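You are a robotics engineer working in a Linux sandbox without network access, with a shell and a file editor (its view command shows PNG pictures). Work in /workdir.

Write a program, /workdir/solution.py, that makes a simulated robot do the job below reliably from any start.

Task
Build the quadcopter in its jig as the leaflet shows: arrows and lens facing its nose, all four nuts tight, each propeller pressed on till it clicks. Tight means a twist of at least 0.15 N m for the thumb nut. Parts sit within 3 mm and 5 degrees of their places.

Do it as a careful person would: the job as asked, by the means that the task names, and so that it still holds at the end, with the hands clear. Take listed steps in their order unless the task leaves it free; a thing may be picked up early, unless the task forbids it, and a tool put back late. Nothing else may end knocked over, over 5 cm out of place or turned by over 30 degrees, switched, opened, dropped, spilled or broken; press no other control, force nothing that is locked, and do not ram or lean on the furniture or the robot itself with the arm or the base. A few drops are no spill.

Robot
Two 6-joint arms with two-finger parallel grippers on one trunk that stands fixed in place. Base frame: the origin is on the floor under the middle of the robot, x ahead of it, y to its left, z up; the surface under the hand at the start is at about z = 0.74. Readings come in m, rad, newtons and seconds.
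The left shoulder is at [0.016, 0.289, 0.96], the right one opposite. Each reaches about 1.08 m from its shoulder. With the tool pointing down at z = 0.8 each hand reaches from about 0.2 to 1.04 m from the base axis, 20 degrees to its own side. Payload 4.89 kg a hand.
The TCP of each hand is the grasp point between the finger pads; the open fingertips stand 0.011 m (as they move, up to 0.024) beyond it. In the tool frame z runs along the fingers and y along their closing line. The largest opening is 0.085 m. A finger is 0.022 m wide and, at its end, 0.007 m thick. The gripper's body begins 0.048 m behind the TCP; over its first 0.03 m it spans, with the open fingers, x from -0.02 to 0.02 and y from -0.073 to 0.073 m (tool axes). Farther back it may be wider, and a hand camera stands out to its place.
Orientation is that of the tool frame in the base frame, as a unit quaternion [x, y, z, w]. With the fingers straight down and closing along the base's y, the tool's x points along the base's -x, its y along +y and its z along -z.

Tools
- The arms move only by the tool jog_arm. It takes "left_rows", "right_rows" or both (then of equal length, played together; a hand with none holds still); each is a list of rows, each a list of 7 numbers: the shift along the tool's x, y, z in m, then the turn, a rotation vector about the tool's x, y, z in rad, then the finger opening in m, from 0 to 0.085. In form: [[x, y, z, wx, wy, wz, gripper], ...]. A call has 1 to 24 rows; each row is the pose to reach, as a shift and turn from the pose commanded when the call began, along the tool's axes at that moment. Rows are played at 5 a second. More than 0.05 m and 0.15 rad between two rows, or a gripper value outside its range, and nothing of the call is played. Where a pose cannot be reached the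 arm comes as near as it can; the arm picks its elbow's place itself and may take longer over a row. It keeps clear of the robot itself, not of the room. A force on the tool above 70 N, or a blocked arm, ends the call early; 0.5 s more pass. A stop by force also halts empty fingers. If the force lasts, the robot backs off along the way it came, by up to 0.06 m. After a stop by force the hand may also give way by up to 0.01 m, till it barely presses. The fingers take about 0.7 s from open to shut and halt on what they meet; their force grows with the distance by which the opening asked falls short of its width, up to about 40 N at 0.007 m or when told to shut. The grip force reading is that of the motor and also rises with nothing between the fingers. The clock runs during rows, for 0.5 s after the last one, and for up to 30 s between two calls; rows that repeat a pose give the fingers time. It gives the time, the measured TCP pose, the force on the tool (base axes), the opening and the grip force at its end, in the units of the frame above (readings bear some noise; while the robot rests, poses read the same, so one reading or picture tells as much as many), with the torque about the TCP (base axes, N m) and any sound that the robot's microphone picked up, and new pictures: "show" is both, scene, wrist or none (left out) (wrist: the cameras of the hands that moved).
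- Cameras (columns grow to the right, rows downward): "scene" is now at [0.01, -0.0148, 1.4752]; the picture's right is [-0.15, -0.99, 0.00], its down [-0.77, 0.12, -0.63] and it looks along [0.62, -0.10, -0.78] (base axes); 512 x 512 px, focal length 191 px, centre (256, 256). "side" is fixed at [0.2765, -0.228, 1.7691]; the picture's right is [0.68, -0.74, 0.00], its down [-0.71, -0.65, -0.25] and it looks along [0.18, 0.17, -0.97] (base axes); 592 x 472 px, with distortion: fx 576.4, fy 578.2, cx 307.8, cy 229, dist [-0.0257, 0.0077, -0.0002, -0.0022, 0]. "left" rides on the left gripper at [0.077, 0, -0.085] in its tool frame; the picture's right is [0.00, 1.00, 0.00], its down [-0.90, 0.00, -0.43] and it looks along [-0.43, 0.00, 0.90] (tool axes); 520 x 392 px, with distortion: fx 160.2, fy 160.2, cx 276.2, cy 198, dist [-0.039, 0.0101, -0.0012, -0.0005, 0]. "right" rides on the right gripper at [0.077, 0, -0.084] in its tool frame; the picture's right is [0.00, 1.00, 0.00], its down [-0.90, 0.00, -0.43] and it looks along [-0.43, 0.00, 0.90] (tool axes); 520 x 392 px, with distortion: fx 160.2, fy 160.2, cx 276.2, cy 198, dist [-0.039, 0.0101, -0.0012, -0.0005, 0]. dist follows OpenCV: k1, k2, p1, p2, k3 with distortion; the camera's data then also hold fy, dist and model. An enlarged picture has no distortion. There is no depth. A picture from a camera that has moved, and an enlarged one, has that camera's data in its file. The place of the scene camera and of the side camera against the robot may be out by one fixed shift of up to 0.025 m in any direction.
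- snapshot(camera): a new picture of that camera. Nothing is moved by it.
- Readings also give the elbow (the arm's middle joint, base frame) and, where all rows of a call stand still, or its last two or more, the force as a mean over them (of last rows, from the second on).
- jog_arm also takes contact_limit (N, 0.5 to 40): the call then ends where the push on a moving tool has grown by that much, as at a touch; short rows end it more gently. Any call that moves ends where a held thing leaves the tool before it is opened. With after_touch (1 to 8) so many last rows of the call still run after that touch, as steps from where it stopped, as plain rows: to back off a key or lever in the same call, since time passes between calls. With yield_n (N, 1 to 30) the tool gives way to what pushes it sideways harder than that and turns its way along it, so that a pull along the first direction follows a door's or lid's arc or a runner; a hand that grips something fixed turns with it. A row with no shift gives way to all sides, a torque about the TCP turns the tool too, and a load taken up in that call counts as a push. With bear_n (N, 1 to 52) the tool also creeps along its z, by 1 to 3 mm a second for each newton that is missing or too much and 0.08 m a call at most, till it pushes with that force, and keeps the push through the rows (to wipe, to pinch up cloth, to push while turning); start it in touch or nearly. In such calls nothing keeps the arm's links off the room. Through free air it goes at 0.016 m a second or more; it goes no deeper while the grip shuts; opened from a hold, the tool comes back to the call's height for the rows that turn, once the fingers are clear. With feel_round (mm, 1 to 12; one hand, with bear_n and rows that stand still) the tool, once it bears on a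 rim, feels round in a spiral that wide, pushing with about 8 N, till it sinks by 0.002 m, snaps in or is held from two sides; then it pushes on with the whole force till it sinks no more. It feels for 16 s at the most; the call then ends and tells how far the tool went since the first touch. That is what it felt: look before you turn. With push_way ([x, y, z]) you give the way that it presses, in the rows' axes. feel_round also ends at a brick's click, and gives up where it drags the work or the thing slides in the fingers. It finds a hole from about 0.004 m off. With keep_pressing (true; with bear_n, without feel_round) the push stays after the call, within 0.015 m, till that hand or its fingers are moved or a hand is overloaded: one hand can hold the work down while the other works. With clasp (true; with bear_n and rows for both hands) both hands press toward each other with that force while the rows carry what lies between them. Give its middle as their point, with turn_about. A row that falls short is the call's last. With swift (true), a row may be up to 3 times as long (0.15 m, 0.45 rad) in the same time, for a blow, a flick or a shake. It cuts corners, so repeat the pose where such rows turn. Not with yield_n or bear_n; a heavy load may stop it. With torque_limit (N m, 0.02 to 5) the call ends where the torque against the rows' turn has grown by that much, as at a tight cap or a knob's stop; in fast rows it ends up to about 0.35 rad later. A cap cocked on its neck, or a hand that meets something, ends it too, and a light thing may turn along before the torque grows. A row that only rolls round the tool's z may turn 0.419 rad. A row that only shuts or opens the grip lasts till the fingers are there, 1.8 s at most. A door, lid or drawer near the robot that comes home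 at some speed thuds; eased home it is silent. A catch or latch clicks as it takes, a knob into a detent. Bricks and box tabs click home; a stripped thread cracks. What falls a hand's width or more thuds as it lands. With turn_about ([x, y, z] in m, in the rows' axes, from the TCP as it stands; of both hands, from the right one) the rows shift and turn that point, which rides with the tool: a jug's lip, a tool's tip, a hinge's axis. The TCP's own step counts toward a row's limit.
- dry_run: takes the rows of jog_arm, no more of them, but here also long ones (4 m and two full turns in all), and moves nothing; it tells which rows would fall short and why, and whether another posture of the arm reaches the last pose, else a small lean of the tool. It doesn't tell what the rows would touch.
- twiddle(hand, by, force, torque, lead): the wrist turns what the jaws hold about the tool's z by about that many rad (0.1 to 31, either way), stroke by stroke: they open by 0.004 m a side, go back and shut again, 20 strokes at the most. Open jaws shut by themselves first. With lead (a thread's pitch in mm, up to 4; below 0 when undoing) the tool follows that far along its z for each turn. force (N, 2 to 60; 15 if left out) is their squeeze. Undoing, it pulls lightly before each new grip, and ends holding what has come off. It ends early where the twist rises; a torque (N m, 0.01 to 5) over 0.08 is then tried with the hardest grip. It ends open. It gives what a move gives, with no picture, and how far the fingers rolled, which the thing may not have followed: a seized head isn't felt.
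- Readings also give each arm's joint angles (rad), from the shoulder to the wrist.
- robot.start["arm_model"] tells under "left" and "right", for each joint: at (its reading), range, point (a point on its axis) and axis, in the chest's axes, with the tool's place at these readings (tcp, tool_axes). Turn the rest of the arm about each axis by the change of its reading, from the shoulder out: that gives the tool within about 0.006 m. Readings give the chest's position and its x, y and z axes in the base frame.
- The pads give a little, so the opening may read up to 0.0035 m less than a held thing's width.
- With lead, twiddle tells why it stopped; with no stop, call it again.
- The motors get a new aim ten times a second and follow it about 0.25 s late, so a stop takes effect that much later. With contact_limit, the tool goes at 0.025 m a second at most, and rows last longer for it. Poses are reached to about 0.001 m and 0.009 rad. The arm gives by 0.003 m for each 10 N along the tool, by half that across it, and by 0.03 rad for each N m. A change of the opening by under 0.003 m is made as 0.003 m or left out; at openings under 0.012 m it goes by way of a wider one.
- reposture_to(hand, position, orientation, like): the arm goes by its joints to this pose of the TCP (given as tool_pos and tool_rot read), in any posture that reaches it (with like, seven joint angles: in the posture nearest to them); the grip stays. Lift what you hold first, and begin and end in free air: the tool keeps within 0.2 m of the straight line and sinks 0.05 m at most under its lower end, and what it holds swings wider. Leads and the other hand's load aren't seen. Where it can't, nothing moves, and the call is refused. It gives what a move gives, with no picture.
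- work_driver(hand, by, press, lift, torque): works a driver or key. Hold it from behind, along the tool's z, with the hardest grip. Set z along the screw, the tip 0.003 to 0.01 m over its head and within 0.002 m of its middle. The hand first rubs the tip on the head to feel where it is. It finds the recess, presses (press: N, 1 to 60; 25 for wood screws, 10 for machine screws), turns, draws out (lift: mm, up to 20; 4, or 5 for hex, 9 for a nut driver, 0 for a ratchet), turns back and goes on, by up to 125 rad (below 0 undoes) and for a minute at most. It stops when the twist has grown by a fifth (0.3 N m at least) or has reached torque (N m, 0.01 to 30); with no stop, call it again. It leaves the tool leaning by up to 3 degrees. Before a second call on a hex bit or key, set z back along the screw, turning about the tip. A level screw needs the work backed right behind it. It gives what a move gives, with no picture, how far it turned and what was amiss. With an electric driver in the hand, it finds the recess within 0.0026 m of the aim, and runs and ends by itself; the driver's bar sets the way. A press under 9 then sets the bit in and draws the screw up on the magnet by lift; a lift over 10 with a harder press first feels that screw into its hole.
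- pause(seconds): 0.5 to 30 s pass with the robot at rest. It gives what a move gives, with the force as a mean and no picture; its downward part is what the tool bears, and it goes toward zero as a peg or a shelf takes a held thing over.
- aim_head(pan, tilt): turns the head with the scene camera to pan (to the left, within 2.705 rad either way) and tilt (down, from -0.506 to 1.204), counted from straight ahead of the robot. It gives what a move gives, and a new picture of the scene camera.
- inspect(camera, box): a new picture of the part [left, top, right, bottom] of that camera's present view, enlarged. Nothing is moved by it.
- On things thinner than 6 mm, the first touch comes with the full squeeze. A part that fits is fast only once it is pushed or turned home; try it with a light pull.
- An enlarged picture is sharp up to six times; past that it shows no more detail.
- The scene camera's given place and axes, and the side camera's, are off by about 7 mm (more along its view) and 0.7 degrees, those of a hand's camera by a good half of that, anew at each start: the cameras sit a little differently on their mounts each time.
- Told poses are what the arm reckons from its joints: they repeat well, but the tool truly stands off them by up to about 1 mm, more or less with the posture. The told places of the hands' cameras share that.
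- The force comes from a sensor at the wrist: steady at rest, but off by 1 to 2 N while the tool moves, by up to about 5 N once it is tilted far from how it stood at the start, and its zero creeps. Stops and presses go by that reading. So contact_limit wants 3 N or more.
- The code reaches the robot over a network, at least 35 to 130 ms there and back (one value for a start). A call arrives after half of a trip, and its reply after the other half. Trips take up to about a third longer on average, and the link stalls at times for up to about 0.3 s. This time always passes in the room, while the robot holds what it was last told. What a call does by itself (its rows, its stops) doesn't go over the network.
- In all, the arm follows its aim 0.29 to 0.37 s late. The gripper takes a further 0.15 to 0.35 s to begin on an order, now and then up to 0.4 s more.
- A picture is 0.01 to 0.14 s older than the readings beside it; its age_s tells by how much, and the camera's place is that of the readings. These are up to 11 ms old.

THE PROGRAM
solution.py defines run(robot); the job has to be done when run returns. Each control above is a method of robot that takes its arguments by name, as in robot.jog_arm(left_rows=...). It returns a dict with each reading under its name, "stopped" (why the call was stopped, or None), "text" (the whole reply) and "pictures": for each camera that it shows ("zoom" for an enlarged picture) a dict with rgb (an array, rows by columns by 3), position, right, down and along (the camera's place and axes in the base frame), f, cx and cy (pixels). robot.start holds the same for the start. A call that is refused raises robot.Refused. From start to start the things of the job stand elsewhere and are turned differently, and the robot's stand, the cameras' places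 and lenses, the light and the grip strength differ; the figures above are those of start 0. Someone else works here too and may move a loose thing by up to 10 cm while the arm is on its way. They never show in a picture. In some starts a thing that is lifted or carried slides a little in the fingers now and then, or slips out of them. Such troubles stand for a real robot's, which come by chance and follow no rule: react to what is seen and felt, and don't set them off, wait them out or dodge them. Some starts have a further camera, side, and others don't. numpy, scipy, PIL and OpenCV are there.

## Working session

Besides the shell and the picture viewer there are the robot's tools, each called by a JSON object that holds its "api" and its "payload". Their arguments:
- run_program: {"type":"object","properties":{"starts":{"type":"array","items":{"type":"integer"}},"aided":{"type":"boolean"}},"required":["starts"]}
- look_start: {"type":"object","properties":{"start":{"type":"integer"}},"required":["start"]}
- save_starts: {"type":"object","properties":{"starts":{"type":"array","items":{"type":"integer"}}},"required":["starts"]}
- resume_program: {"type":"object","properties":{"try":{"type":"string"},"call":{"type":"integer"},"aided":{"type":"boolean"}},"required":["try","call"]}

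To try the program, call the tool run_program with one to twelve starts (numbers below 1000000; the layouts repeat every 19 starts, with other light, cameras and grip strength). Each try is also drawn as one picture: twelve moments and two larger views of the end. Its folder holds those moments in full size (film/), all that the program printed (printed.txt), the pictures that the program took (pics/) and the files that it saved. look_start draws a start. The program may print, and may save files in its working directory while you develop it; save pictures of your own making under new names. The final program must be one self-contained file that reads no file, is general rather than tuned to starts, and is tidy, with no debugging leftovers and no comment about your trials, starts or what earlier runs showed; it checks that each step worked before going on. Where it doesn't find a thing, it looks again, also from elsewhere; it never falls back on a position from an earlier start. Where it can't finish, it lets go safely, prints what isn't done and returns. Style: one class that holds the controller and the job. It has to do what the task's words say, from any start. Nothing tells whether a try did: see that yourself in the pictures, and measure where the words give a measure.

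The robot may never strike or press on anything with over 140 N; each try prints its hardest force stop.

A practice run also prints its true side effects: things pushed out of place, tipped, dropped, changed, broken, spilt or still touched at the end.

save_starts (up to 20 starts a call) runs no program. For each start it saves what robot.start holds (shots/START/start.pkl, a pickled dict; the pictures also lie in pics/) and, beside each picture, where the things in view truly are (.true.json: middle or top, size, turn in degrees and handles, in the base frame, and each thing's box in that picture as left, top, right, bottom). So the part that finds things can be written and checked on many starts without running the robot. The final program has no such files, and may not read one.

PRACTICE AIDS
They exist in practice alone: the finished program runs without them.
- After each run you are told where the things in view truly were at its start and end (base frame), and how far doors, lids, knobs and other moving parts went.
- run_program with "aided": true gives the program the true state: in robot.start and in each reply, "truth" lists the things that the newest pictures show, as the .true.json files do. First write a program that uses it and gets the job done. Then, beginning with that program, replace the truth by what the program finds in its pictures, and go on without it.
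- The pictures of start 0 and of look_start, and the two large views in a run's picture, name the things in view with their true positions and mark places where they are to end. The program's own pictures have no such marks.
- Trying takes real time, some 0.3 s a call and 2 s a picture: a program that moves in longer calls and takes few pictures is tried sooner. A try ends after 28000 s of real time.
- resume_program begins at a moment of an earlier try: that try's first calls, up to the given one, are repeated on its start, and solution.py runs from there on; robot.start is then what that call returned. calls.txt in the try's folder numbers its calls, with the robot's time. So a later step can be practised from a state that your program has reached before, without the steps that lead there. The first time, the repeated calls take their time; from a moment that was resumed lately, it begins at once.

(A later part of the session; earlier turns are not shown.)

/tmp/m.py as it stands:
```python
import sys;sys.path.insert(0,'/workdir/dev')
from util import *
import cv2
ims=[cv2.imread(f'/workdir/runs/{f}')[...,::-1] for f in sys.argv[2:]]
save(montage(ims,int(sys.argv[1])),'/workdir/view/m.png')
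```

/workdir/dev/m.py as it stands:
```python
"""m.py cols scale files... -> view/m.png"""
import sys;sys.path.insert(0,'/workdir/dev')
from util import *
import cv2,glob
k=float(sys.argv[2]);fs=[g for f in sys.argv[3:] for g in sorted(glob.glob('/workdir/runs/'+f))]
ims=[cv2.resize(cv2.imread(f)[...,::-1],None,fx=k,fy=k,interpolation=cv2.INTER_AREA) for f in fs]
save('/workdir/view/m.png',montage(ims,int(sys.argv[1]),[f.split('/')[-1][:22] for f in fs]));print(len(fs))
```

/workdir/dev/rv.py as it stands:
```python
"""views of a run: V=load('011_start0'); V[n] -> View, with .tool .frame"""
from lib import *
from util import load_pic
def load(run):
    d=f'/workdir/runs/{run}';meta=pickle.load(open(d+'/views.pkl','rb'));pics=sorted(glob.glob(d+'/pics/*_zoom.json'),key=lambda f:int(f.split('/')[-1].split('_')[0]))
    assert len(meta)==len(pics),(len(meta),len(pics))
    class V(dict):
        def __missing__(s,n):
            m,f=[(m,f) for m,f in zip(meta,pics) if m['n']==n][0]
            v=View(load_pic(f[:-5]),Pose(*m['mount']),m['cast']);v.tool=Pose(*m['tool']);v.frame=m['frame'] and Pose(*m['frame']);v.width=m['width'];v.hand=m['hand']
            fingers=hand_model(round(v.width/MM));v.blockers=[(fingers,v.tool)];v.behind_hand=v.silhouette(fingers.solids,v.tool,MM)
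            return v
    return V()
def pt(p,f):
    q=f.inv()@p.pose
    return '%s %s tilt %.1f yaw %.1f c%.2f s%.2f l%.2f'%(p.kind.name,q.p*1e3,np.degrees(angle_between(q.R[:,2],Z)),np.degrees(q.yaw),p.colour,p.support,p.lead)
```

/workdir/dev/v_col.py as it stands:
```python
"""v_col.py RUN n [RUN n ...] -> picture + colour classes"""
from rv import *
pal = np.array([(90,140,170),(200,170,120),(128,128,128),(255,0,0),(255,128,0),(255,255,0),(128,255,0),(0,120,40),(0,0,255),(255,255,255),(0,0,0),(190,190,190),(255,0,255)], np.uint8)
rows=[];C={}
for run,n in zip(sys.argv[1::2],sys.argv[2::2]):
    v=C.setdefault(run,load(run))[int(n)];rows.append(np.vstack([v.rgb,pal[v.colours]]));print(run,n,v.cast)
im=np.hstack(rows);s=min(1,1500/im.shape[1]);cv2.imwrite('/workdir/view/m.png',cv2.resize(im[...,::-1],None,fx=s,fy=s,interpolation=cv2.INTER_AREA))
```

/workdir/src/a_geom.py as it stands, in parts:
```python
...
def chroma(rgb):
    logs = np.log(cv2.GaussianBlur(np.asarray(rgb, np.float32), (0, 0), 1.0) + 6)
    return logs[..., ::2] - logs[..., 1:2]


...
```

```bash
cd /workdir && grep -nE "==|SETBACK|chose|reloc|identify|RECOVER|SURVEY|examine|plan|set down|gripped|PINCH" runs/017_start145/log.txt | awk '/nut/{c++} /== front left nut/{f=1} /== front left prop/{f=0} f' | cut -d: -f2- | cut -c1-185 | awk '/SETBACK/{s=1} s' | head -90
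```

```text
 969.1 c539  !! SETBACK in relocate : the thumb nut is no longer where it was
 969.1 c539  RECOVER; last located thumb nut [-167.7 -102.3 -27.9] tilt 0.0 yaw -0.3 c-0.32 s0.87 l0.37
 972.9 c544    identify [-166.2 -103.4   -5.5] no: thumb nut [-169.4 -110.9 -18.4] tilt 90.0 yaw -8.5 c-0.11 s0.30 l0.07
 972.9 c544  == front right nut
 975.5 c546    chose right thumb nut [-160.2 -191.7 -21.6] tilt 48.1 yaw 7.4 c0.91 s0.60 l0.12
 983.9 c549    reloc 1 thumb nut [-160.8 -191.4 -21.5] tilt 47.5 yaw 7.9 c0.91 s0.70 l0.20
 983.9 c551    identify [-167.9 -108.6   -5.5] thumb nut [-168.3 -102.0 -27.5] tilt 0.0 yaw -0.3 c0.61 s0.75 l0.31
 983.9 c553    plan cost 40.7 MAT w19 open 28 tilt 22 head -0.20 tip [-4.1  0.4 14.8] -> [83.9 -163.4 -4.0] tilt 90.0 yaw 174.8 tilt 23 head 1.48
 991.6 c556    reloc 2 thumb nut [-160.9 -191.3 -22.7] tilt 46.8 yaw 7.5 c0.90 s0.62 l0.26
 991.6 c558    plan cost 40.6 MAT w19 open 28 tilt 27 head -0.21 tip [-3.7  0.3 15.1] -> [83.9 -163.4 -4.0] tilt 90.0 yaw 175.1 tilt 19 head 1.48
1000.9 c561    reloc 3 thumb nut [-161.2 -191.2 -23.2] tilt 46.2 yaw 7.6 c0.90 s0.61 l0.23
1000.9 c563    plan cost 40.6 MAT w19 open 28 tilt 27 head -0.22 tip [-3.7  0.4 15.1] -> [84.0 -163.4 -4.0] tilt 90.0 yaw 174.1 tilt 20 head 1.47
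1008.9 c566  !! SETBACK in approach : the fingers met something beside the part
1008.9 c566  RECOVER; last located thumb nut [-161.2 -191.2 -23.2] tilt 46.2 yaw 7.6 c0.90 s0.61 l0.23
1014.6 c570  == front right nut
1017.1 c572    chose right thumb nut [-168.3 -102.0 -27.5] tilt 0.0 yaw -0.3 c0.61 s0.75 l0.31
1025.5 c575  !! SETBACK in relocate : the thumb nut is no longer where it was
1025.5 c575  RECOVER; last located thumb nut [-167.6 -102.3 -28.1] tilt 0.0 yaw -0.3 c-0.33 s0.88 l0.38
1029.2 c580    identify [-166.4 -103.2   -5.5] no: thumb nut [-171.5 -110.8 -17.9] tilt 90.0 yaw -21.4 c-0.13 s0.35 l0.03
1029.2 c580  == front right nut
1031.8 c582    chose left thumb nut [-169.8 224.4 -30.9] tilt 0.0 yaw -0.3 c0.93 s0.72 l0.07
1044.0 c586    reloc 1 thumb nut [-169.8 224.3 -27.3] tilt 0.2 yaw -0.2 c1.02 s0.88 l0.34
1044.0 c588    plan cost 2.4 fit w19 open 28 tilt 0 head 0.00 tip [0. 0. 4.] -> [27.0 -27.0 34.0] tilt 0.0 yaw -30.0 tilt 0 head -0.52
1046.9 c590    reloc 2 thumb nut [-169.8 224.5 -27.1] tilt 0.2 yaw -0.2 c0.98 s0.78 l0.20
1046.9 c591    plan cost 2.4 fit w19 open 28 tilt 0 head 0.00 tip [0. 0. 4.] -> [27.0 -27.0 34.0] tilt 0.0 yaw -30.0 tilt 0 head -0.52
1058.1 c598    gripped d [-0.4  0.1 -0. ] [-0.   0.   0.3] own c0.94 s0.83 F[-0.8 -0.3  1.3] w19.9 g28
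1229.8 c609    examine OK thumb nut [26.2 -27.0 34.0] tilt 0.2 yaw -29.3 c0.90 s0.72 l0.20 d [-0.8 -0.   0. ]
1229.8 c609  == rear right nut
1233.1 c611    chose right thumb nut [-162.3 -190.2 -23.3] tilt 46.1 yaw 7.5 c0.90 s0.61 l0.23
1245.3 c615    reloc 1 thumb nut [-160.9 -191.3 -22.8] tilt 46.6 yaw 7.5 c0.92 s0.72 l0.16
1245.3 c618    plan cost 43.6 MAT w19 open 28 tilt 27 head -0.21 tip [-3.7  0.3 15.1] -> [83.9 -163.4 -4.0] tilt 90.0 yaw 174.9 tilt 19 head 1.48
1252.4 c621    reloc 2 thumb nut [-161.0 -191.6 -22.4] tilt 46.7 yaw 7.9 c0.90 s0.64 l0.28
1252.4 c623    plan cost 43.8 MAT w19 open 28 tilt 22 head -0.22 tip [-4.2  0.5 14.8] -> [84.1 -163.4 -4.0] tilt 90.0 yaw 173.4 tilt 24 head 1.46
1261.4 c626    reloc 3 thumb nut [-161.1 -191.4 -22.8] tilt 46.3 yaw 7.9 c0.89 s0.60 l0.21
1261.4 c628    plan cost 43.9 MAT w19 open 28 tilt 22 head -0.23 tip [-4.2  0.5 14.7] -> [84.1 -163.4 -3.9] tilt 90.0 yaw 173.0 tilt 25 head 1.45
1269.4 c631  !! SETBACK in approach : the fingers met something beside the part
1269.4 c631  RECOVER; last located thumb nut [-161.1 -191.4 -22.8] tilt 46.3 yaw 7.9 c0.89 s0.60 l0.21
1274.7 c636    identify [-168.2 -105.4   -5.5] thumb nut [-168.3 -102.4 -27.6] tilt 0.0 yaw -0.3 c0.65 s0.71 l0.29
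1274.7 c636  == rear right nut
1277.7 c638    chose right thumb nut [-168.3 -102.4 -27.6] tilt 0.0 yaw -0.3 c0.65 s0.71 l0.29
1285.7 c641  !! SETBACK in relocate : the thumb nut is no longer where it was
1285.7 c641  RECOVER; last located thumb nut [-167.7 -102.0 -28.1] tilt 0.0 yaw -0.3 c-0.31 s0.88 l0.38
1289.4 c645  == rear right nut
1291.6 c647    chose right thumb nut [-161.1 -191.4 -22.8] tilt 46.3 yaw 7.9 c0.89 s0.60 l0.21
1300.2 c650    reloc 1 thumb nut [-160.9 -191.3 -22.8] tilt 46.6 yaw 7.8 c0.92 s0.70 l0.13
1300.2 c653    plan cost 46.8 MAT w19 open 28 tilt 22 head -0.22 tip [-4.2  0.5 14.8] -> [84.1 -163.4 -3.9] tilt 90.0 yaw 173.7 tilt 24 head 1.46
1307.4 c656    reloc 2 thumb nut [-160.9 -191.3 -22.6] tilt 46.8 yaw 7.9 c0.90 s0.63 l0.26
1307.4 c658    plan cost 46.7 MAT w19 open 28 tilt 22 head -0.22 tip [-4.2  0.5 14.8] -> [84.0 -163.4 -4.0] tilt 90.0 yaw 173.8 tilt 24 head 1.46
1316.5 c661    reloc 3 thumb nut [-161.0 -191.2 -23.0] tilt 46.3 yaw 7.7 c0.89 s0.59 l0.18
1316.5 c663    plan cost 46.9 MAT w19 open 28 tilt 22 head -0.22 tip [-4.2  0.5 14.7] -> [84.1 -163.4 -3.8] tilt 90.0 yaw 173.6 tilt 25 head 1.46
1327.5 c670    gripped d [ 0.5  0.6 -0.1] [-0.2 -1.2  0.5] own c0.92 s0.83 F[0.8 1.6 0.2] w19.5 g28
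1342.6 c676    set down thumb nut [83.6 -161.8 -4.0] tilt 90.3 yaw 176.0 c0.89 s0.59 l0.18
1342.6 c676  == rear right nut
1347.2 c678    chose right thumb nut [83.6 -161.8 -4.0] tilt 90.3 yaw 176.0 c0.89 s0.59 l0.18
1356.6 c681    reloc 1 thumb nut [83.9 -161.8 -4.3] tilt 90.0 yaw -7.5 c0.86 s0.72 l0.71
1356.6 c683    plan cost 17.0 MAT w19 open 28 tilt 55 head -1.70 tip [0.  0.2 7.6] -> [83.1 -198.4 -13.6] tilt 0.0 yaw 67.2 tilt 35 head -0.52
1362.0 c686    reloc 2 thumb nut [84.0 -161.8 -2.8] tilt 90.0 yaw -7.7 c0.87 s0.67 l0.49
1362.0 c687    plan cost 17.0 MAT w19 open 28 tilt 55 head -1.70 tip [0.  0.2 7.6] -> [71.2 -194.3 -13.6] tilt 0.0 yaw 67.2 tilt 35 head -0.52
1372.8 c690    reloc 3 thumb nut [84.3 -161.8 0.1] tilt 90.0 yaw -6.7 c0.77 s0.43 l0.12
1372.8 c691    plan cost 16.9 MAT w19 open 28 tilt 55 head -1.68 tip [0.  0.2 7.6] -> [91.2 -194.4 -13.6] tilt 0.0 yaw 67.2 tilt 35 head -0.51
1383.9 c697    gripped d [0.5 0.8 0.5] [-0.7  0.9  0.5] own c0.87 s0.70 F[ 0.5 -0.8 -0.5] w19.9 g29
1391.1 c699  !! SETBACK in play : the thumb nut slipped out of the fingers
1391.1 c699  RECOVER; last located thumb nut [84.3 -161.8 0.1] tilt 90.0 yaw -6.7 c0.77 s0.43 l0.12
1396.2 c704    identify [  68.7 -213.8   -5.5] thumb nut [67.8 -213.9 -13.7] tilt 0.0 yaw -0.3 c0.66 s0.46 l0.05
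1396.2 c705    identify [  93.1 -264.8   -5.5] no: thumb nut [95.4 -257.8 -2.8] tilt 77.3 yaw 0.3 c-0.36 s0.45 l0.08
1396.2 c705  == rear right nut
1399.3 c707    chose right thumb nut [67.8 -213.9 -13.7] tilt 0.0 yaw -0.3 c0.66 s0.46 l0.05
1407.8 c710    reloc 1 thumb nut [68.0 -214.0 -14.8] tilt 0.0 yaw -0.3 c0.74 s0.64 l0.01
1407.8 c712    identify [  93.  -264.6   -5.5] no: thumb nut [95.4 -258.1 -3.0] tilt 76.7 yaw -0.1 c-0.35 s0.43 l0.04
1407.8 c713    plan cost 0.4 fit w19 open 28 tilt 0 head -0.00 tip [0. 0. 4.] -> [-27.0 -27.0 34.0] tilt 0.0 yaw 0.0 tilt 0 head 0.00
1412.7 c716    reloc 2 thumb nut [67.9 -213.8 0.5] tilt 180.0 yaw -27.9 c0.85 s0.63 l0.35
1412.7 c717    plan cost 44.0 MAT w19 open 28 tilt 55 head -0.48 tip [-3.4  0.   4.1] -> [74.3 -181.4 -2.9] tilt 90.0 yaw -104.7 tilt 35 head -0.79
1421.1 c719    reloc 3 thumb nut [67.8 -213.8 0.7] tilt 180.0 yaw -52.1 c0.78 s0.51 l0.34
1421.1 c720    plan cost 43.9 MAT w19 open 28 tilt 55 head -0.38 tip [-3.   1.7  4.1] -> [74.9 -180.8 -2.9] tilt 90.0 yaw -142.7 tilt 35 head -0.92
1433.9 c727    gripped d [1.  1.2 1.4] [ 0.2 -0.  -0.1] own c0.33 s0.77 F[0.8 1.1 0. ] w19.5 g30
1448.3 c733    set down thumb nut [74.5 -180.3 -5.2] tilt 90.2 yaw -142.3 c0.78 s0.51 l0.34
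1448.3 c733  == rear right nut
1452.3 c735    chose right thumb nut [74.5 -180.3 -5.2] tilt 90.2 yaw -142.3 c0.78 s0.51 l0.34
1461.0 c738    reloc 1 thumb nut [74.3 -181.0 -5.2] tilt 90.0 yaw 36.9 c0.97 s0.72 l0.69
1461.0 c740    identify [  92.3 -264.7   -5.5] no: thumb nut [75.8 -258.3 -4.2] tilt 90.0 yaw 26.2 c-0.45 s0.27 l0.01
1461.0 c741    plan cost 16.5 MAT w19 open 28 tilt 55 head -0.92 tip [-0.1  0.2  7.6] -> [51.1 -198.2 -13.6] tilt 0.0 yaw 22.2 tilt 35 head -0.53
1466.6 c744    reloc 2 thumb nut [74.0 -181.0 -3.2] tilt 90.0 yaw 36.9 c0.93 s0.63 l0.44
1466.6 c745    plan cost 16.6 MAT w19 open 28 tilt 55 head -0.92 tip [-0.1  0.2  7.6] -> [55.3 -170.2 -13.6] tilt 0.0 yaw 44.7 tilt 35 head -0.14
1476.2 c748    reloc 3 thumb nut [74.2 -180.9 -0.6] tilt 90.0 yaw 37.6 c0.82 s0.55 l0.32
1476.2 c749    plan cost 16.5 MAT w19 open 28 tilt 55 head -0.91 tip [-0.2  0.2  7.6] -> [51.2 -186.2 -13.6] tilt 0.0 yaw 22.2 tilt 35 head -0.52
1488.0 c755    gripped d [0.5 1.2 0.8] [ 0.1 -0.2 -0.1] own c0.91 s0.74 F[ 1.4 -0.4 -1.4] w19.1 g38
1502.3 c761    set down thumb nut [50.4 -186.1 -14.0] tilt 0.3 yaw 22.6 c0.82 s0.55 l0.32
1502.3 c761  == rear right nut
1505.7 c763    chose right thumb nut [50.4 -186.1 -14.0] tilt 0.3 yaw 22.6 c0.82 s0.55 l0.32
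1512.5 c766  !! SETBACK in relocate : the thumb nut is no longer where it was
```

```bash
cd /workdir && grep -h calibrated runs/017_start145/log.txt | cut -c1-150; for r in runs/01[67]_start*; do grep -hE "reloc [123] (thumb nut|sleeve).* tilt (8[5-9]|9[0-5])\." $r/log.txt | sed -E 's/.*reloc ([0-9]) (thumb nut|sleeve) \[[^ ]+ [^ ]+ ([^ ]+)\].* s([0-9.]+) .*/\1:\3(\4)/' | tr '\n' ' ' | sed "s|^|${r:5}: |;s/ 1:/ | 1:/g" | cut -c1-260; echo; done | grep "1:"; cd dev; python v_col.py 017_start145 539 017_start145 551 017_start145 563 2>&1 | tail -3; python m.py 4 0.7 '017_start145/s056[1]*' '017_start145/s0681*' '017_start145/s0686*' '017_start145/s0690*'; cp ../view/m.png ../view/m2.png; python v_col.py 017_start145 539 017_start145 551 017_start145 766
```

```text
  36.8 c19   calibrated right mount [-3.8 -5.2  4.2] frame [ 409.9 -120.1  767.4] [-0.   0.   0.3]
  88.6 c59   calibrated left mount [-2.9 -1.4  5.9] frame [ 410.9 -121.1  768.1] [-0.1 -0.2  0.2]
016_start115: | 1:-18.1(0.66) 2:-18.6(0.64) 3:-18.3(0.62) | 1:-4.2(0.68) 2:-3.7(0.60) 3:-3.1(0.61) 
016_start117: | 1:-21.7(0.51) 2:-21.9(0.52) 3:-21.6(0.52) | 1:-7.0(0.67) 2:-7.6(0.61) 3:-7.4(0.54) 
016_start118: | 1:-17.9(0.67) 2:-17.9(0.63) 3:-18.3(0.58) 
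016_start120: | 1:-17.8(0.66) 2:-17.8(0.64) 3:-17.4(0.64) | 1:-4.0(0.68) 2:-3.5(0.54) 3:-2.9(0.58) 
016_start122: | 1:-3.6(0.72) 2:-3.6(0.66) 3:-3.8(0.70) 
016_start125: | 1:-3.6(0.69) 2:-3.2(0.65) | 1:-4.2(0.68) 2:-3.4(0.63) 3:-2.9(0.65) 
016_start126: | 1:-19.6(0.46) 2:-21.9(0.57) 3:-21.2(0.47) | 1:-3.6(0.61) 2:-3.6(0.53) 3:-3.0(0.58) 
016_start128: | 1:-18.9(0.58) 2:-21.1(0.50) 3:-21.9(0.43) 
016_start131: | 1:-21.3(0.50) 2:-21.6(0.55) 3:-21.8(0.57) | 1:-21.5(0.56) 2:-21.9(0.53) 3:-21.7(0.56) | 1:-6.1(0.73) 2:-7.4(0.61) 3:-7.2(0.61) 
017_start136: | 1:-21.3(0.49) 2:-20.9(0.51) 3:-20.7(0.50) | 1:-6.1(0.66) 2:-6.8(0.56) 3:-7.0(0.49) 
017_start141: | 1:-2.0(0.56) 2:-3.4(0.54) 3:-3.4(0.59) 
017_start145: | 1:-21.3(0.69) 2:-21.3(0.64) 3:-21.9(0.51) | 1:-4.3(0.72) 2:-2.8(0.67) 3:0.1(0.43) | 1:-5.2(0.72) 2:-3.2(0.63) 3:-0.6(0.55) 
017_start148: | 1:-21.0(0.74) 2:-21.7(0.63) 3:-20.7(0.53) 
017_start150: | 1:-20.9(0.46) 2:-22.0(0.54) 3:-21.8(0.54) | 1:-20.8(0.45) 2:-22.2(0.52) 3:-22.3(0.53) | 1:-20.5(0.45) 2:-21.5(0.52) 3:-21.7(0.53) | 1:-20.6(0.47) 2:-21.9(0.53) 3:-21.8(0.54) | 1:-5.9(0.67) 2:-7.5(0.55) 3:-7.7(0.52) 
    m,f=[(m,f) for m,f in zip(meta,pics) if m['n']==n][0]
        ~~~~~~~~~~~~~~~~~~~~~~~~~~~~~~~~~~~~~~~~~~~~~~^^^
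IndexError: list index out of range
5
017_start145 539 [-0.04  0.02]
017_start145 551 [-0.04  0.02]
017_start145 766 [-0.04  0.02]
```

View /workdir/view/m.png

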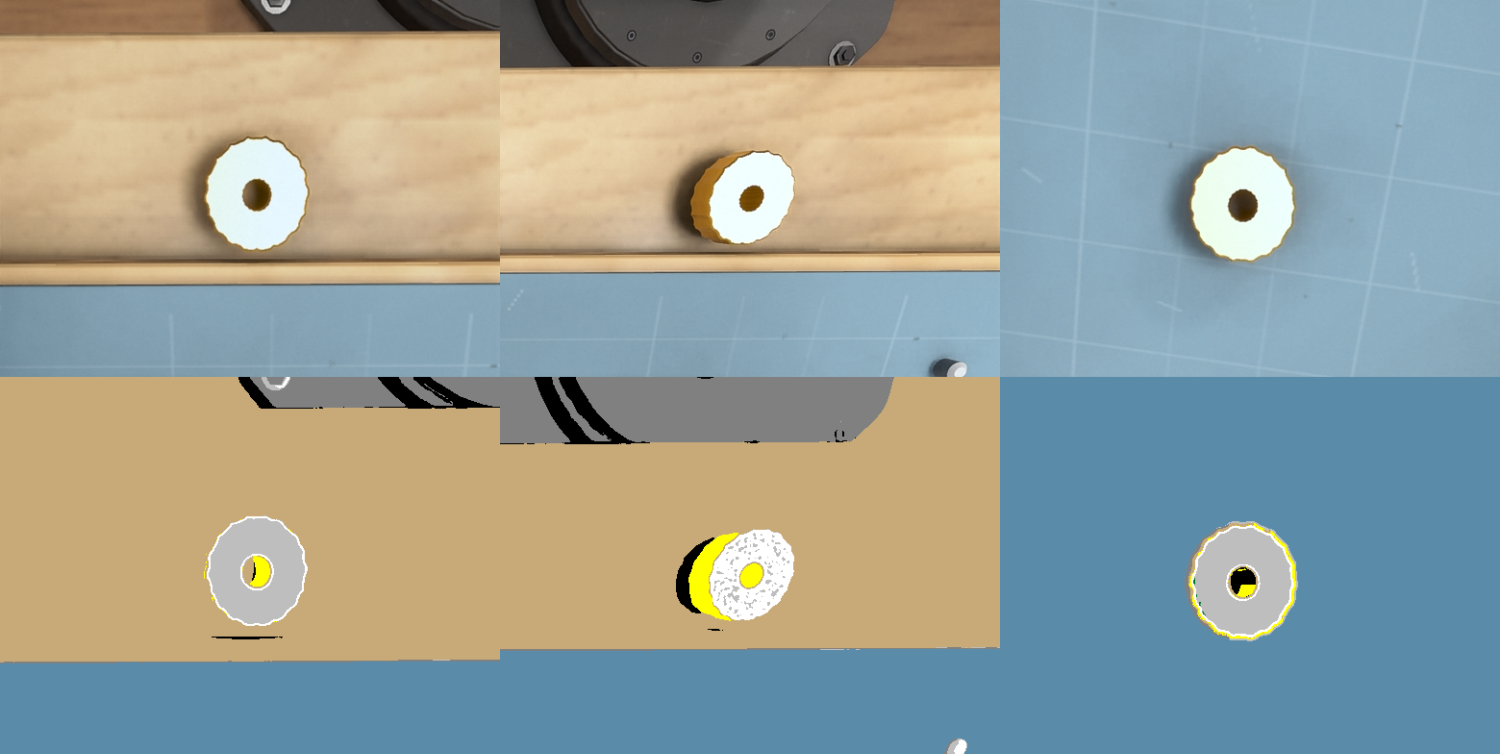

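View /workdir/view/m2.png

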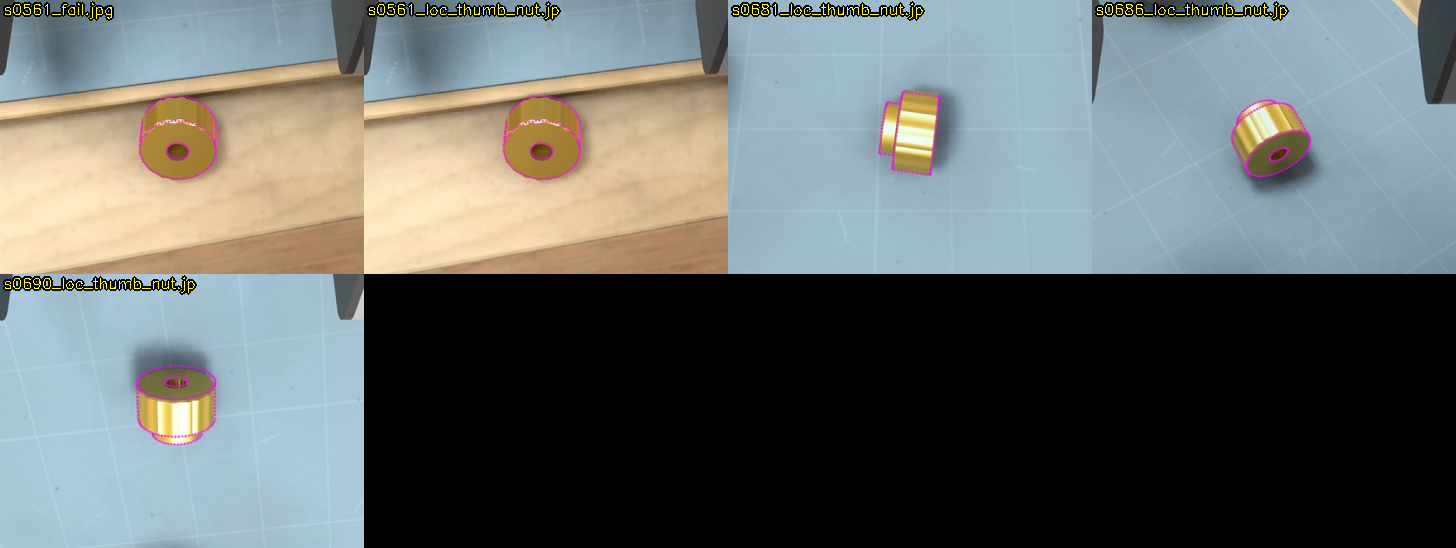

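```bash
cd /workdir && grep -E " c(56[3-9]|62[89]|63[01]|66[3-9]|69[1-9]) " runs/017_start145/log.txt | cut -c1-200 | grep -v "plan\|RECOVER"; sed -n 36,59p src/d_bench.py; cd dev; python - <<'E'
from rv import *
V=load('017_start145')
for n,p in ((539,(240,180)),(766,(230,190)),(551,(275,180))):
    v=V[n];print(v.rgb[p[1],p[0]],chroma(v.rgb)[p[1],p[0]],np.median(v.rgb.max(2)))
E
```

```text
1007.4 c565     # jog_arm {'contact_limit': 6} stopped in row 9 (right hand): touch tip z -7.9 F[1.5 1.  1.3] w28.3 g0
1008.9 c566  !! SETBACK in approach : the fingers met something beside the part
1267.8 c630     # jog_arm {'contact_limit': 6} stopped in row 9 (right hand): touch tip z -8.0 F[-0.2  1.8 -0.3] w28.3 g0
1269.4 c631  !! SETBACK in approach : the fingers met something beside the part
1324.6 c667    settle miss [0.4 0.3 0.1]
1381.0 c694    settle miss [ 0.1  0.3 -0.2]
1383.9 c697    gripped d [0.5 0.8 0.5] [-0.7  0.9  0.5] own c0.87 s0.70 F[ 0.5 -0.8 -0.5] w19.9 g29
1391.1 c699     # jog_arm {} heard: thud|stopped in row 24 (right hand): the held thing left the tool; the commanded pose is now the measured one tip z 54.3 F[0.6 0.9 1.4] w10.7 g0
1391.1 c699  !! SETBACK in play : the thumb nut slipped out of the fingers

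class Bench:
    """A map of the bench round the jig in cells of 1 mm: the mat, the leaflet and whatever else was seen."""

    SHAPE = np.array([950, 1300])

    def __init__(self, frame):
        self.origin = frame.p[:2] - [0.4, 0.65]
        self.mat_level = frame.p[2] - MAT_BELOW_FRAME
        self.table_level = self.mat_level - MAT_THICKNESS
        self.seen = np.zeros(self.SHAPE, bool)
        self.colours = np.full(self.SHAPE, KNOWN, np.uint8)
        outline = self.cells(frame(np.c_[oblong(*MAT_SIZE), np.zeros(4)]))[:, ::-1].copy()
        self.mat = cv2.fillConvexPoly(np.zeros(self.SHAPE, np.uint8), outline, 1) > 0
        self.ground = np.where(self.mat, self.mat_level, self.table_level).astype(np.float32)
        self.leaflet = np.zeros(self.SHAPE, np.float32)

    def cells(self, points):
        return np.clip((np.asarray(points)[..., :2] - self.origin) / MM, 0, self.SHAPE - 1).astype(np.int32)

    def levels(self, point, radius):
        """The heights of the bench round a point, lowest first."""
        cells = self.cells(circle(radius, *point[:2], sides=8))
        return np.unique(self.ground[cells[:, 0], cells[:, 1]]).tolist()
[230 247 243] [-0.07 -0.01] 199.0
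[240 255 243] [-0.07 -0.05] 191.0
[241 255 255] [-0.05  0.  ] 197.0
```

```bash
cd /workdir && for r in 150 143 148 142 146; do echo "--- $r"; grep -E -B3 -A1 "SETBACK" runs/017_start$r/log.txt | grep -v "settle miss\|^--" | cut -c1-190 ; done | head -100
```

```text
--- 150
 164.8 c129    gripped d [-0.1  0.3  0. ] [-0.  -0.   0.6] own c0.86 s0.42 F[-0.6 -0.5  0.4] w16.0 g33
 171.2 c131     # jog_arm {} heard: thud|stopped in row 20 (left hand): the held thing left the tool; the commanded pose is now the measured one tip z 89.0 F[-0.4 -0.2  0.1] w7.2 g0
 171.2 c131  !! SETBACK in play : the motor arm slipped out of the fingers
 171.2 c131  RECOVER; last located motor arm [-5.2 300.0 -4.8] tilt 0.0 yaw -90.2 c0.92 s0.45 l0.51
 222.3 c164    chose left motor arm [65.2 100.1 -10.8] tilt 0.2 yaw 135.3 c0.69 s0.43 l1.28
 226.0 c167    reloc 1 motor arm [71.4 104.0 4.4] tilt 0.0 yaw 138.5 c0.77 s0.23 l0.30
 226.0 c169    plan cost 0.9 fit w16 open 25 tilt 0 head -0.73 tip [48.  0. -5.] -> [27.0 27.0 0.0] tilt 0.0 yaw 45.0 tilt 0 head -2.36
 228.1 c171  !! SETBACK in relocate : the motor arm is no longer where it was
 228.1 c171  RECOVER; last located motor arm [71.5 104.2 3.5] tilt 0.0 yaw 138.6 c0.06 s0.18 l0.07
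 529.2 c371  == camera
 535.9 c374    WORK l [-0.3 -0.3] [-1.   0.1 -0.2 -0.4]
 535.9 c374    chose right camera [117.1 -188.9 -5.1] tilt 89.9 yaw 81.9 c1.50 s0.54 l0.38
 547.4 c378  !! SETBACK in relocate : the camera is no longer where it was
 547.4 c378  RECOVER; last located camera [117.1 -190.3 -2.5] tilt 89.9 yaw 55.4 c-0.09 s0.52 l0.14
 605.9 c415  == camera
 610.6 c417    WORK r [-0.1 -0.1] [-0.9  0.5 -0.3 -0.5]
 610.6 c417    chose right camera [22.7 -117.3 -15.2] tilt 0.3 yaw -67.7 c1.00 s0.53 l0.72
 617.2 c420  !! SETBACK in relocate : the camera is no longer where it was
 617.2 c420  RECOVER; last located camera [22.2 -116.6 -12.9] tilt 0.1 yaw -68.4 c0.31 s0.42 l0.04
 740.0 c520    gripped d [ 1.6 -0.4  0. ] [-0.   0.   0.9] own c0.75 s0.50 F[-0.9  0.2  4.7] w9.6 g22
 741.4 c521     # jog_arm {'contact_limit': 15} stopped in row 4 (left hand): the held thing left the tool; the commanded pose is now the measured one tip z -7.0 F[-0.4 -0.4  0.4] w5.6 g0
 741.4 c521  !! SETBACK in play : the sleeve slipped out of the fingers
 741.4 c521  RECOVER; last located sleeve [184.1 63.1 -21.8] tilt 89.9 yaw -49.5 c0.96 s0.54 l1.64
 884.3 c617    reloc 3 sleeve [183.7 62.5 -22.3] tilt 90.0 yaw 87.1 c0.96 s0.53 l1.62
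 884.3 c618    plan cost 38.0 MAT w13 open 22 tilt 14 head -0.02 tip [-1.   0.3 12.5] -> [94.9 145.3 -6.1] tilt 90.0 yaw -37.9 tilt 0 head -2.24
 899.6 c626  !! SETBACK in grip : the sleeve was not gripped squarely
 899.6 c626  RECOVER; last located sleeve [183.7 62.5 -22.3] tilt 90.0 yaw 87.1 c0.96 s0.53 l1.62
 924.5 c643    reloc 3 sleeve [183.7 61.0 -21.7] tilt 89.9 yaw 86.6 c0.95 s0.53 l1.63
 924.5 c644    plan cost 38.6 MAT w13 open 22 tilt 14 head -0.03 tip [-1.  -0.2 12.5] -> [95.9 144.6 -6.1] tilt 90.0 yaw 147.6 tilt 0 head -2.14
 940.9 c652  !! SETBACK in grip : the sleeve was not gripped squarely
 940.9 c652  RECOVER; last located sleeve [183.7 61.0 -21.7] tilt 89.9 yaw 86.6 c0.95 s0.53 l1.63
1763.7 c892    identify [ -21.7 -129.4   -5.5] no: thumb nut [-19.5 -127.6 -2.1] tilt 89.9 yaw -65.2 c-0.96 s0.08 l0.01
1763.7 c892  parts: arm:0 con:0 con:0 cam:0 sle:0 pla:0 nut:1 pro:2 pro:2
1763.7 c892    chose right thumb nut [-165.5 -161.1 -25.9] tilt 0.1 yaw -0.0 c0.91 s0.51 l0.17
1768.3 c895  !! SETBACK in relocate : the thumb nut is no longer where it was
1768.3 c895  RECOVER; last located thumb nut [-166.0 -162.1 -27.5] tilt 0.1 yaw -0.0 c-0.44 s0.85 l0.34
--- 143
 532.7 c341    reloc 3 camera [-38.2 -125.8 -13.5] tilt 0.0 yaw -112.1 c1.37 s0.50 l0.21
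 532.7 c342    plan cost 1.7 fit w24 open 33 tilt 0 head -1.96 tip [ 0.  0. 12.] -> [55.0 0.0 0.0] tilt 0.0 yaw -0.0 tilt 0 head 0.00
 546.6 c349  !! SETBACK in grip : the camera was not gripped squarely
 546.6 c349  RECOVER; last located camera [-38.2 -125.8 -13.5] tilt 0.0 yaw -112.1 c1.37 s0.50 l0.21
--- 148
 333.1 c233    reloc 3 flight controller [152.1 -122.3 -18.8] tilt 27.1 yaw 86.6 c0.85 s0.57 l0.10
 333.1 c234    plan cost 14.3 MAT w20 open 29 tilt 20 head -0.07 tip [ 0.   0.8 11.4] -> [20.9 -121.8 -13.6] tilt 0.1 yaw 90.4 tilt 7 head -0.00
 349.6 c244  !! SETBACK in grip : the flight controller was not gripped squarely
 349.6 c244  RECOVER; last located flight controller [152.1 -122.3 -18.8] tilt 27.1 yaw 86.6 c0.85 s0.57 l0.10
--- 142
 208.9 c137    gripped d [-0.1 -0.2 -0. ] [-0.   0.   0.2] own c0.86 s0.41 F[-0.3 -0.4  0.1] w15.9 g25
 211.1 c138     # jog_arm {'contact_limit': 15} stopped in row 5 (left hand): the held thing left the tool; the commanded pose is now the measured one tip z 14.7 F[ 0.6 -0.3 -0.8] w8.1 g0
 211.1 c138  !! SETBACK in play : the motor arm slipped out of the fingers
 211.1 c138  RECOVER; last located motor arm [46.8 300.1 -5.3] tilt 0.1 yaw -90.0 c0.92 s0.50 l0.56
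 320.9 c213    gripped d [-0.3 -0.2  0. ] [-0.  -0.   0.2] own c0.89 s0.39 F[-0.6 -0.3  0.2] w15.9 g22
 326.2 c216    inhand d [-31.3  -0.2 -43.9] [ 0.1 70.9 -0. ] own c0.91 s0.32 
 326.2 c216  !! SETBACK in insert : the rear right arm has shifted in the fingers
 326.2 c216  RECOVER; last located motor arm [-109.2 299.5 -5.9] tilt 0.1 yaw -89.9 c0.95 s0.51 l0.50
 799.7 c498    chose left sleeve [108.6 152.7 -14.1] tilt 0.1 yaw 0.2 c0.84 s0.42 l1.53
 807.5 c501    reloc 1 sleeve [108.5 152.9 -14.2] tilt 0.1 yaw 0.2 c1.03 s0.48 l1.78
 807.5 c503    plan cost 0.4 fit w13 open 22 tilt 0 head -0.52 tip [ 0.  0. 14.] -> [-27.0 27.0 6.0] tilt 0.0 yaw -0.0 tilt 0 head -0.53
 810.8 c505  !! SETBACK in relocate : the sleeve is no longer where it was
 810.8 c505  RECOVER; last located sleeve [108.6 153.0 -13.7] tilt 0.1 yaw 0.2 c0.08 s0.21 l0.43
--- 146
 124.6 c90     gripped d [0.  0.3 0. ] [-0.  -0.   0.4] own c0.87 s0.43 F[-0.3  0.4  0.4] w16.1 g29
 132.0 c93     inhand d [-56.6  -0.  -43.1] [  0.2 100.2  -0. ] own c0.56 s0.36 
 132.0 c93   !! SETBACK in insert : the front left arm has shifted in the fingers
 132.0 c93   RECOVER; last located motor arm [46.5 300.0 -4.9] tilt 0.1 yaw -90.1 c0.92 s0.44 l0.47
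 216.4 c146    gripped d [-0.1  0.6  0. ] [-0.  -0.   0.6] own c0.81 s0.43 F[-0.6  0.4  0.6] w16.1 g36
 222.1 c149    inhand d [ -5.9   0.4 -21.7] [-0.2 29.2  0.7] own c0.72 s0.27 
 222.1 c149  !! SETBACK in insert : the front right arm has shifted in the fingers
 222.1 c149  RECOVER; last located motor arm [-57.4 299.5 -4.7] tilt 0.0 yaw -90.0 c0.91 s0.49 l0.36
```

```bash
cd /workdir/dev && python v_col.py 017_start150 378 017_start150 420 017_start150 895 017_start150 171; cp ../view/m.png ../view/m2.png; ls ../runs/017_start150 | grep -E "s05[12]|s06[1245]" | tr '\n' ' '; ls ../runs/017_start143 | grep -E "s034" | tr '\n' ' '; ls ../runs/017_start148 | grep -E "s02[34]"| tr '\n' ' '; grep -E " c(51[3-9]|520|61[89]|62[0-6]|64[5-9]|65[0-2]) " ../runs/017_start150/log.txt | cut -c1-170; grep -E " c34[3-9] " ../runs/017_start143/log.txt | cut -c1-170;  grep -E " c(23[5-9]|24[0-4]) " ../runs/017_start148/log.txt | cut -c1-170
```

```text
017_start150 378 [ 0.11 -0.14]
017_start150 420 [ 0.11 -0.14]
017_start150 895 [ 0.11 -0.14]
017_start150 171 [-0.01 -0.05]
s0510_loc_sleeve.jpg s0513_loc_sleeve.jpg s0520_fail.jpg s0520_grip_sleeve.jpg s0526_idno.jpg s0614_loc_sleeve.jpg s0617_fail.jpg s0617_loc_sleeve.jpg s0640_loc_sleeve.jpg s0643_fail.jpg s0643_loc_sleeve.jpg s0341_fail.jpg s0341_loc_camera.jpg s0230_loc_flight_controller.jpg s0233_fail.jpg s0233_loc_flight_controller.jpg s0249_id.jpg  729.6 c513    reloc 3 sleeve [184.1 63.1 -21.8] tilt 89.9 yaw -49.5 c0.96 s0.54 l1.64
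 729.6 c514    plan cost 39.3 MAT w13 open 22 tilt 14 head 0.00 tip [-1.  -0.2 12.5] -> [99.9 216.4 -6.1] tilt 90.0 yaw 149.7 tilt 0 head -2.10
 737.0 c517    settle miss [-0.2 -0.4  0.5]
 740.0 c520    gripped d [ 1.6 -0.4  0. ] [-0.   0.   0.9] own c0.75 s0.50 F[-0.9  0.2  4.7] w9.6 g22
 884.3 c618    plan cost 38.0 MAT w13 open 22 tilt 14 head -0.02 tip [-1.   0.3 12.5] -> [94.9 145.3 -6.1] tilt 90.0 yaw -37.9 tilt 0 head -2.24
 892.9 c622    settle miss [ 0.5 -0.1 -0.2]
 899.6 c626  !! SETBACK in grip : the sleeve was not gripped squarely
 899.6 c626  RECOVER; last located sleeve [183.7 62.5 -22.3] tilt 90.0 yaw 87.1 c0.96 s0.53 l1.62
 933.3 c648    settle miss [ 0.3 -0.4  0.3]
 940.9 c652  !! SETBACK in grip : the sleeve was not gripped squarely
 940.9 c652  RECOVER; last located sleeve [183.7 61.0 -21.7] tilt 89.9 yaw 86.6 c0.95 s0.53 l1.63
 540.0 c345    settle miss [-0.4 -0.4 -0.2]
 546.6 c349  !! SETBACK in grip : the camera was not gripped squarely
 546.6 c349  RECOVER; last located camera [-38.2 -125.8 -13.5] tilt 0.0 yaw -112.1 c1.37 s0.50 l0.21
 343.7 c240    settle miss [-0.5 -0.4  0.2]
 349.6 c244  !! SETBACK in grip : the flight controller was not gripped squarely
 349.6 c244  RECOVER; last located flight controller [152.1 -122.3 -18.8] tilt 27.1 yaw 86.6 c0.85 s0.57 l0.10
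```

View /workdir/view/m2.png

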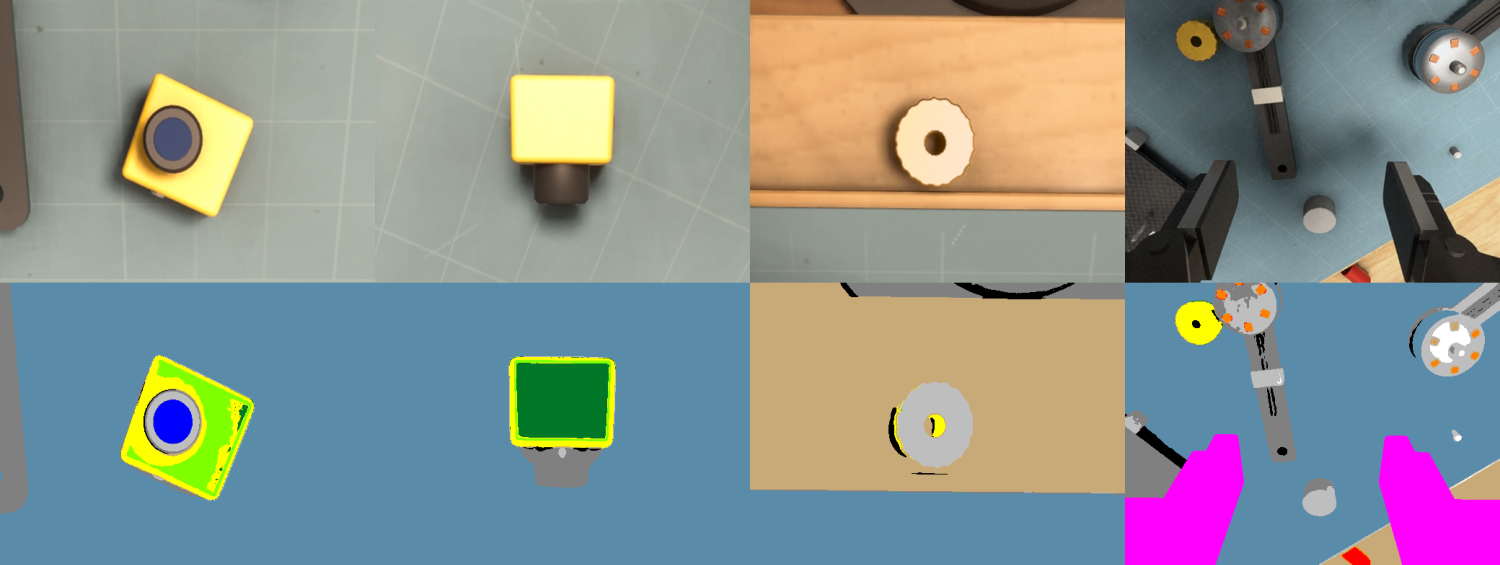

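```bash
cd /workdir/dev && python m.py 3 0.8 '017_start150/s0513_loc*' '017_start150/s0520_grip*' '017_start150/s0617_loc*' '017_start143/s0341_loc*' '017_start148/s0230_loc*' '017_start148/s0233_loc*'; grep -E " c(50[0-9]|51[0-2]|65[3-9]|6[6-9].|70.) " ../runs/017_start150/log.txt | grep -E "plan|gripped|set down|chose" | cut -c1-170 | head -20; sed -n 1,35p ../src/d_bench.py;  grep -n "def reach" -A22 ../src/*.py | cut -d- -f3- | head -40
```

```text
6
 711.6 c502    chose left sleeve [158.8 63.8 -20.3] tilt 90.0 yaw -95.5 c0.95 s0.41 l1.51
 719.2 c507    plan cost 39.3 MAT w13 open 22 tilt 14 head 0.01 tip [-1.  -0.3 12.5] -> [100.0 216.3 -6.1] tilt 90.0 yaw 150.0 tilt 0 head -2.10
 723.9 c511    plan cost 39.3 MAT w13 open 22 tilt 14 head 0.00 tip [-1.  -0.3 12.5] -> [99.9 216.3 -6.1] tilt 90.0 yaw 149.8 tilt 0 head -2.10
 948.1 c658    chose left sleeve [183.7 61.6 -20.4] tilt 89.9 yaw 83.0 c0.95 s0.53 l1.63
 955.3 c663    plan cost 39.9 MAT w13 open 22 tilt 15 head -0.04 tip [-1.7  0.1 11. ] -> [69.5 142.4 -6.1] tilt 90.0 yaw -46.2 tilt 15 head -2.39
 959.8 c667    plan cost 39.9 MAT w13 open 22 tilt 15 head -0.04 tip [-1.7  0.1 11. ] -> [69.5 142.5 -6.1] tilt 90.0 yaw -46.4 tilt 15 head -2.40
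 965.6 c670    plan cost 39.9 MAT w13 open 22 tilt 15 head -0.04 tip [-1.7  0.1 11. ] -> [69.5 142.5 -6.1] tilt 90.0 yaw -46.4 tilt 15 head -2.40
 978.1 c677    gripped d [ 2.3  0.  -0.6] [-0.2 -0.  -0.6] own c0.53 s0.51 F[-0.6 -1.3  0.7] w12.0 g25
 994.1 c684    set down sleeve [69.3 141.7 -6.0] tilt 90.0 yaw -47.7 c0.88 s0.54 l1.57
1000.6 c687    chose left sleeve [69.3 141.7 -6.0] tilt 90.0 yaw -47.7 c0.88 s0.54 l1.57
1009.5 c692    plan cost 18.3 MAT w13 open 22 tilt 45 head 0.74 tip [ 1.8  1.7 10. ] -> [46.7 146.8 12.2] tilt 180.0 yaw -157.2 tilt 45 head -0.34
1014.8 c696    plan cost 18.3 MAT w13 open 22 tilt 45 head 0.74 tip [ 1.8  1.7 10. ] -> [50.7 138.8 12.2] tilt 180.0 yaw -157.2 tilt 45 head -0.35
1020.9 c699    plan cost 18.3 MAT w13 open 22 tilt 45 head 0.74 tip [ 1.8  1.7 10. ] -> [50.7 138.8 12.2] tilt 180.0 yaw -157.2 tilt 45 head -0.35
1034.7 c708    gripped d [ 1.1 -1.5  0.9] [ 0.6 -1.5 -0.6] own c0.94 s0.58 F[-0.9  1.4 -0.3] w12.3 g32
# ---------------------------------------------------------------- the hand and the bench

MAX_TILT = np.radians(56)


def reach(opening):
    """How far the fingertips stand beyond the TCP at an opening, both in mm."""
    return np.interp(opening, [0, 12, 25, 40, 60, 85], [23.2, 23.7, 23.7, 22.3, 18.8, 11])


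@cache
def hand_model(opening):
    """The fingers in the tool frame, at an opening in whole mm."""
    tip, half = reach(opening), opening / 2
    solids = []
    for side in (1, -1):
        solids += [Solid(oblong(22, 7, 0, side * (half + 3.5)), tip - 38, tip, "grey"),
                   Solid(oblong(15, 7, 0, side * (half + 10.5)), tip - 41, tip - 6, "grey"),
                   Solid(oblong(32, 34, 0, side * (half + 18)), -48, tip - 39, "grey")]
    return Model(solids, 3)


def palm_points():
    palm = Model([Solid(oblong(44, 154), -90, -46, "grey"), Solid(oblong(50, 60, -34), -130, -75, "grey"),
                  Solid(oblong(84, 60, 61), -130, -77, "grey"), Solid(circle(46, sides=12), -290, -92, "grey")], 10)
    return np.concatenate([palm.points, palm.scatter(250)[0]])


PALM = palm_points()
SIGHT = np.concatenate([np.linspace([77, 0, -85], [14, y, -4], 20) for y in (-10, 0, 10)]).astype(np.float32) * MM


def hull(opening):
    return np.concatenate([hand_model(round(opening / MM)).points, PALM]).astype(np.float32)

../src/d_bench.py:6:def reach(opening):
    """How far the fingertips stand beyond the TCP at an opening, both in mm."""
    return np.interp(opening, [0, 12, 25, 40, 60, 85], [23.2, 23.7, 23.7, 22.3, 18.8, 11])


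@cache
def hand_model(opening):
    """The fingers in the tool frame, at an opening in whole mm."""
    tip, half = reach(opening), opening / 2
    solids = []
    for side in (1, -1):
        solids += [Solid(oblong(22, 7, 0, side * (half + 3.5)), tip - 38, tip, "grey"),
                   Solid(oblong(15, 7, 0, side * (half + 10.5)), tip - 41, tip - 6, "grey"),
                   Solid(oblong(32, 34, 0, side * (half + 18)), -48, tip - 39, "grey")]
    return Model(solids, 3)


def palm_points():
    palm = Model([Solid(oblong(44, 154), -90, -46, "grey"), Solid(oblong(50, 60, -34), -130, -75, "grey"),
                  Solid(oblong(84, 60, 61), -130, -77, "grey"), Solid(circle(46, sides=12), -290, -92, "grey")], 10)
    return np.concatenate([palm.points, palm.scatter(250)[0]])
```

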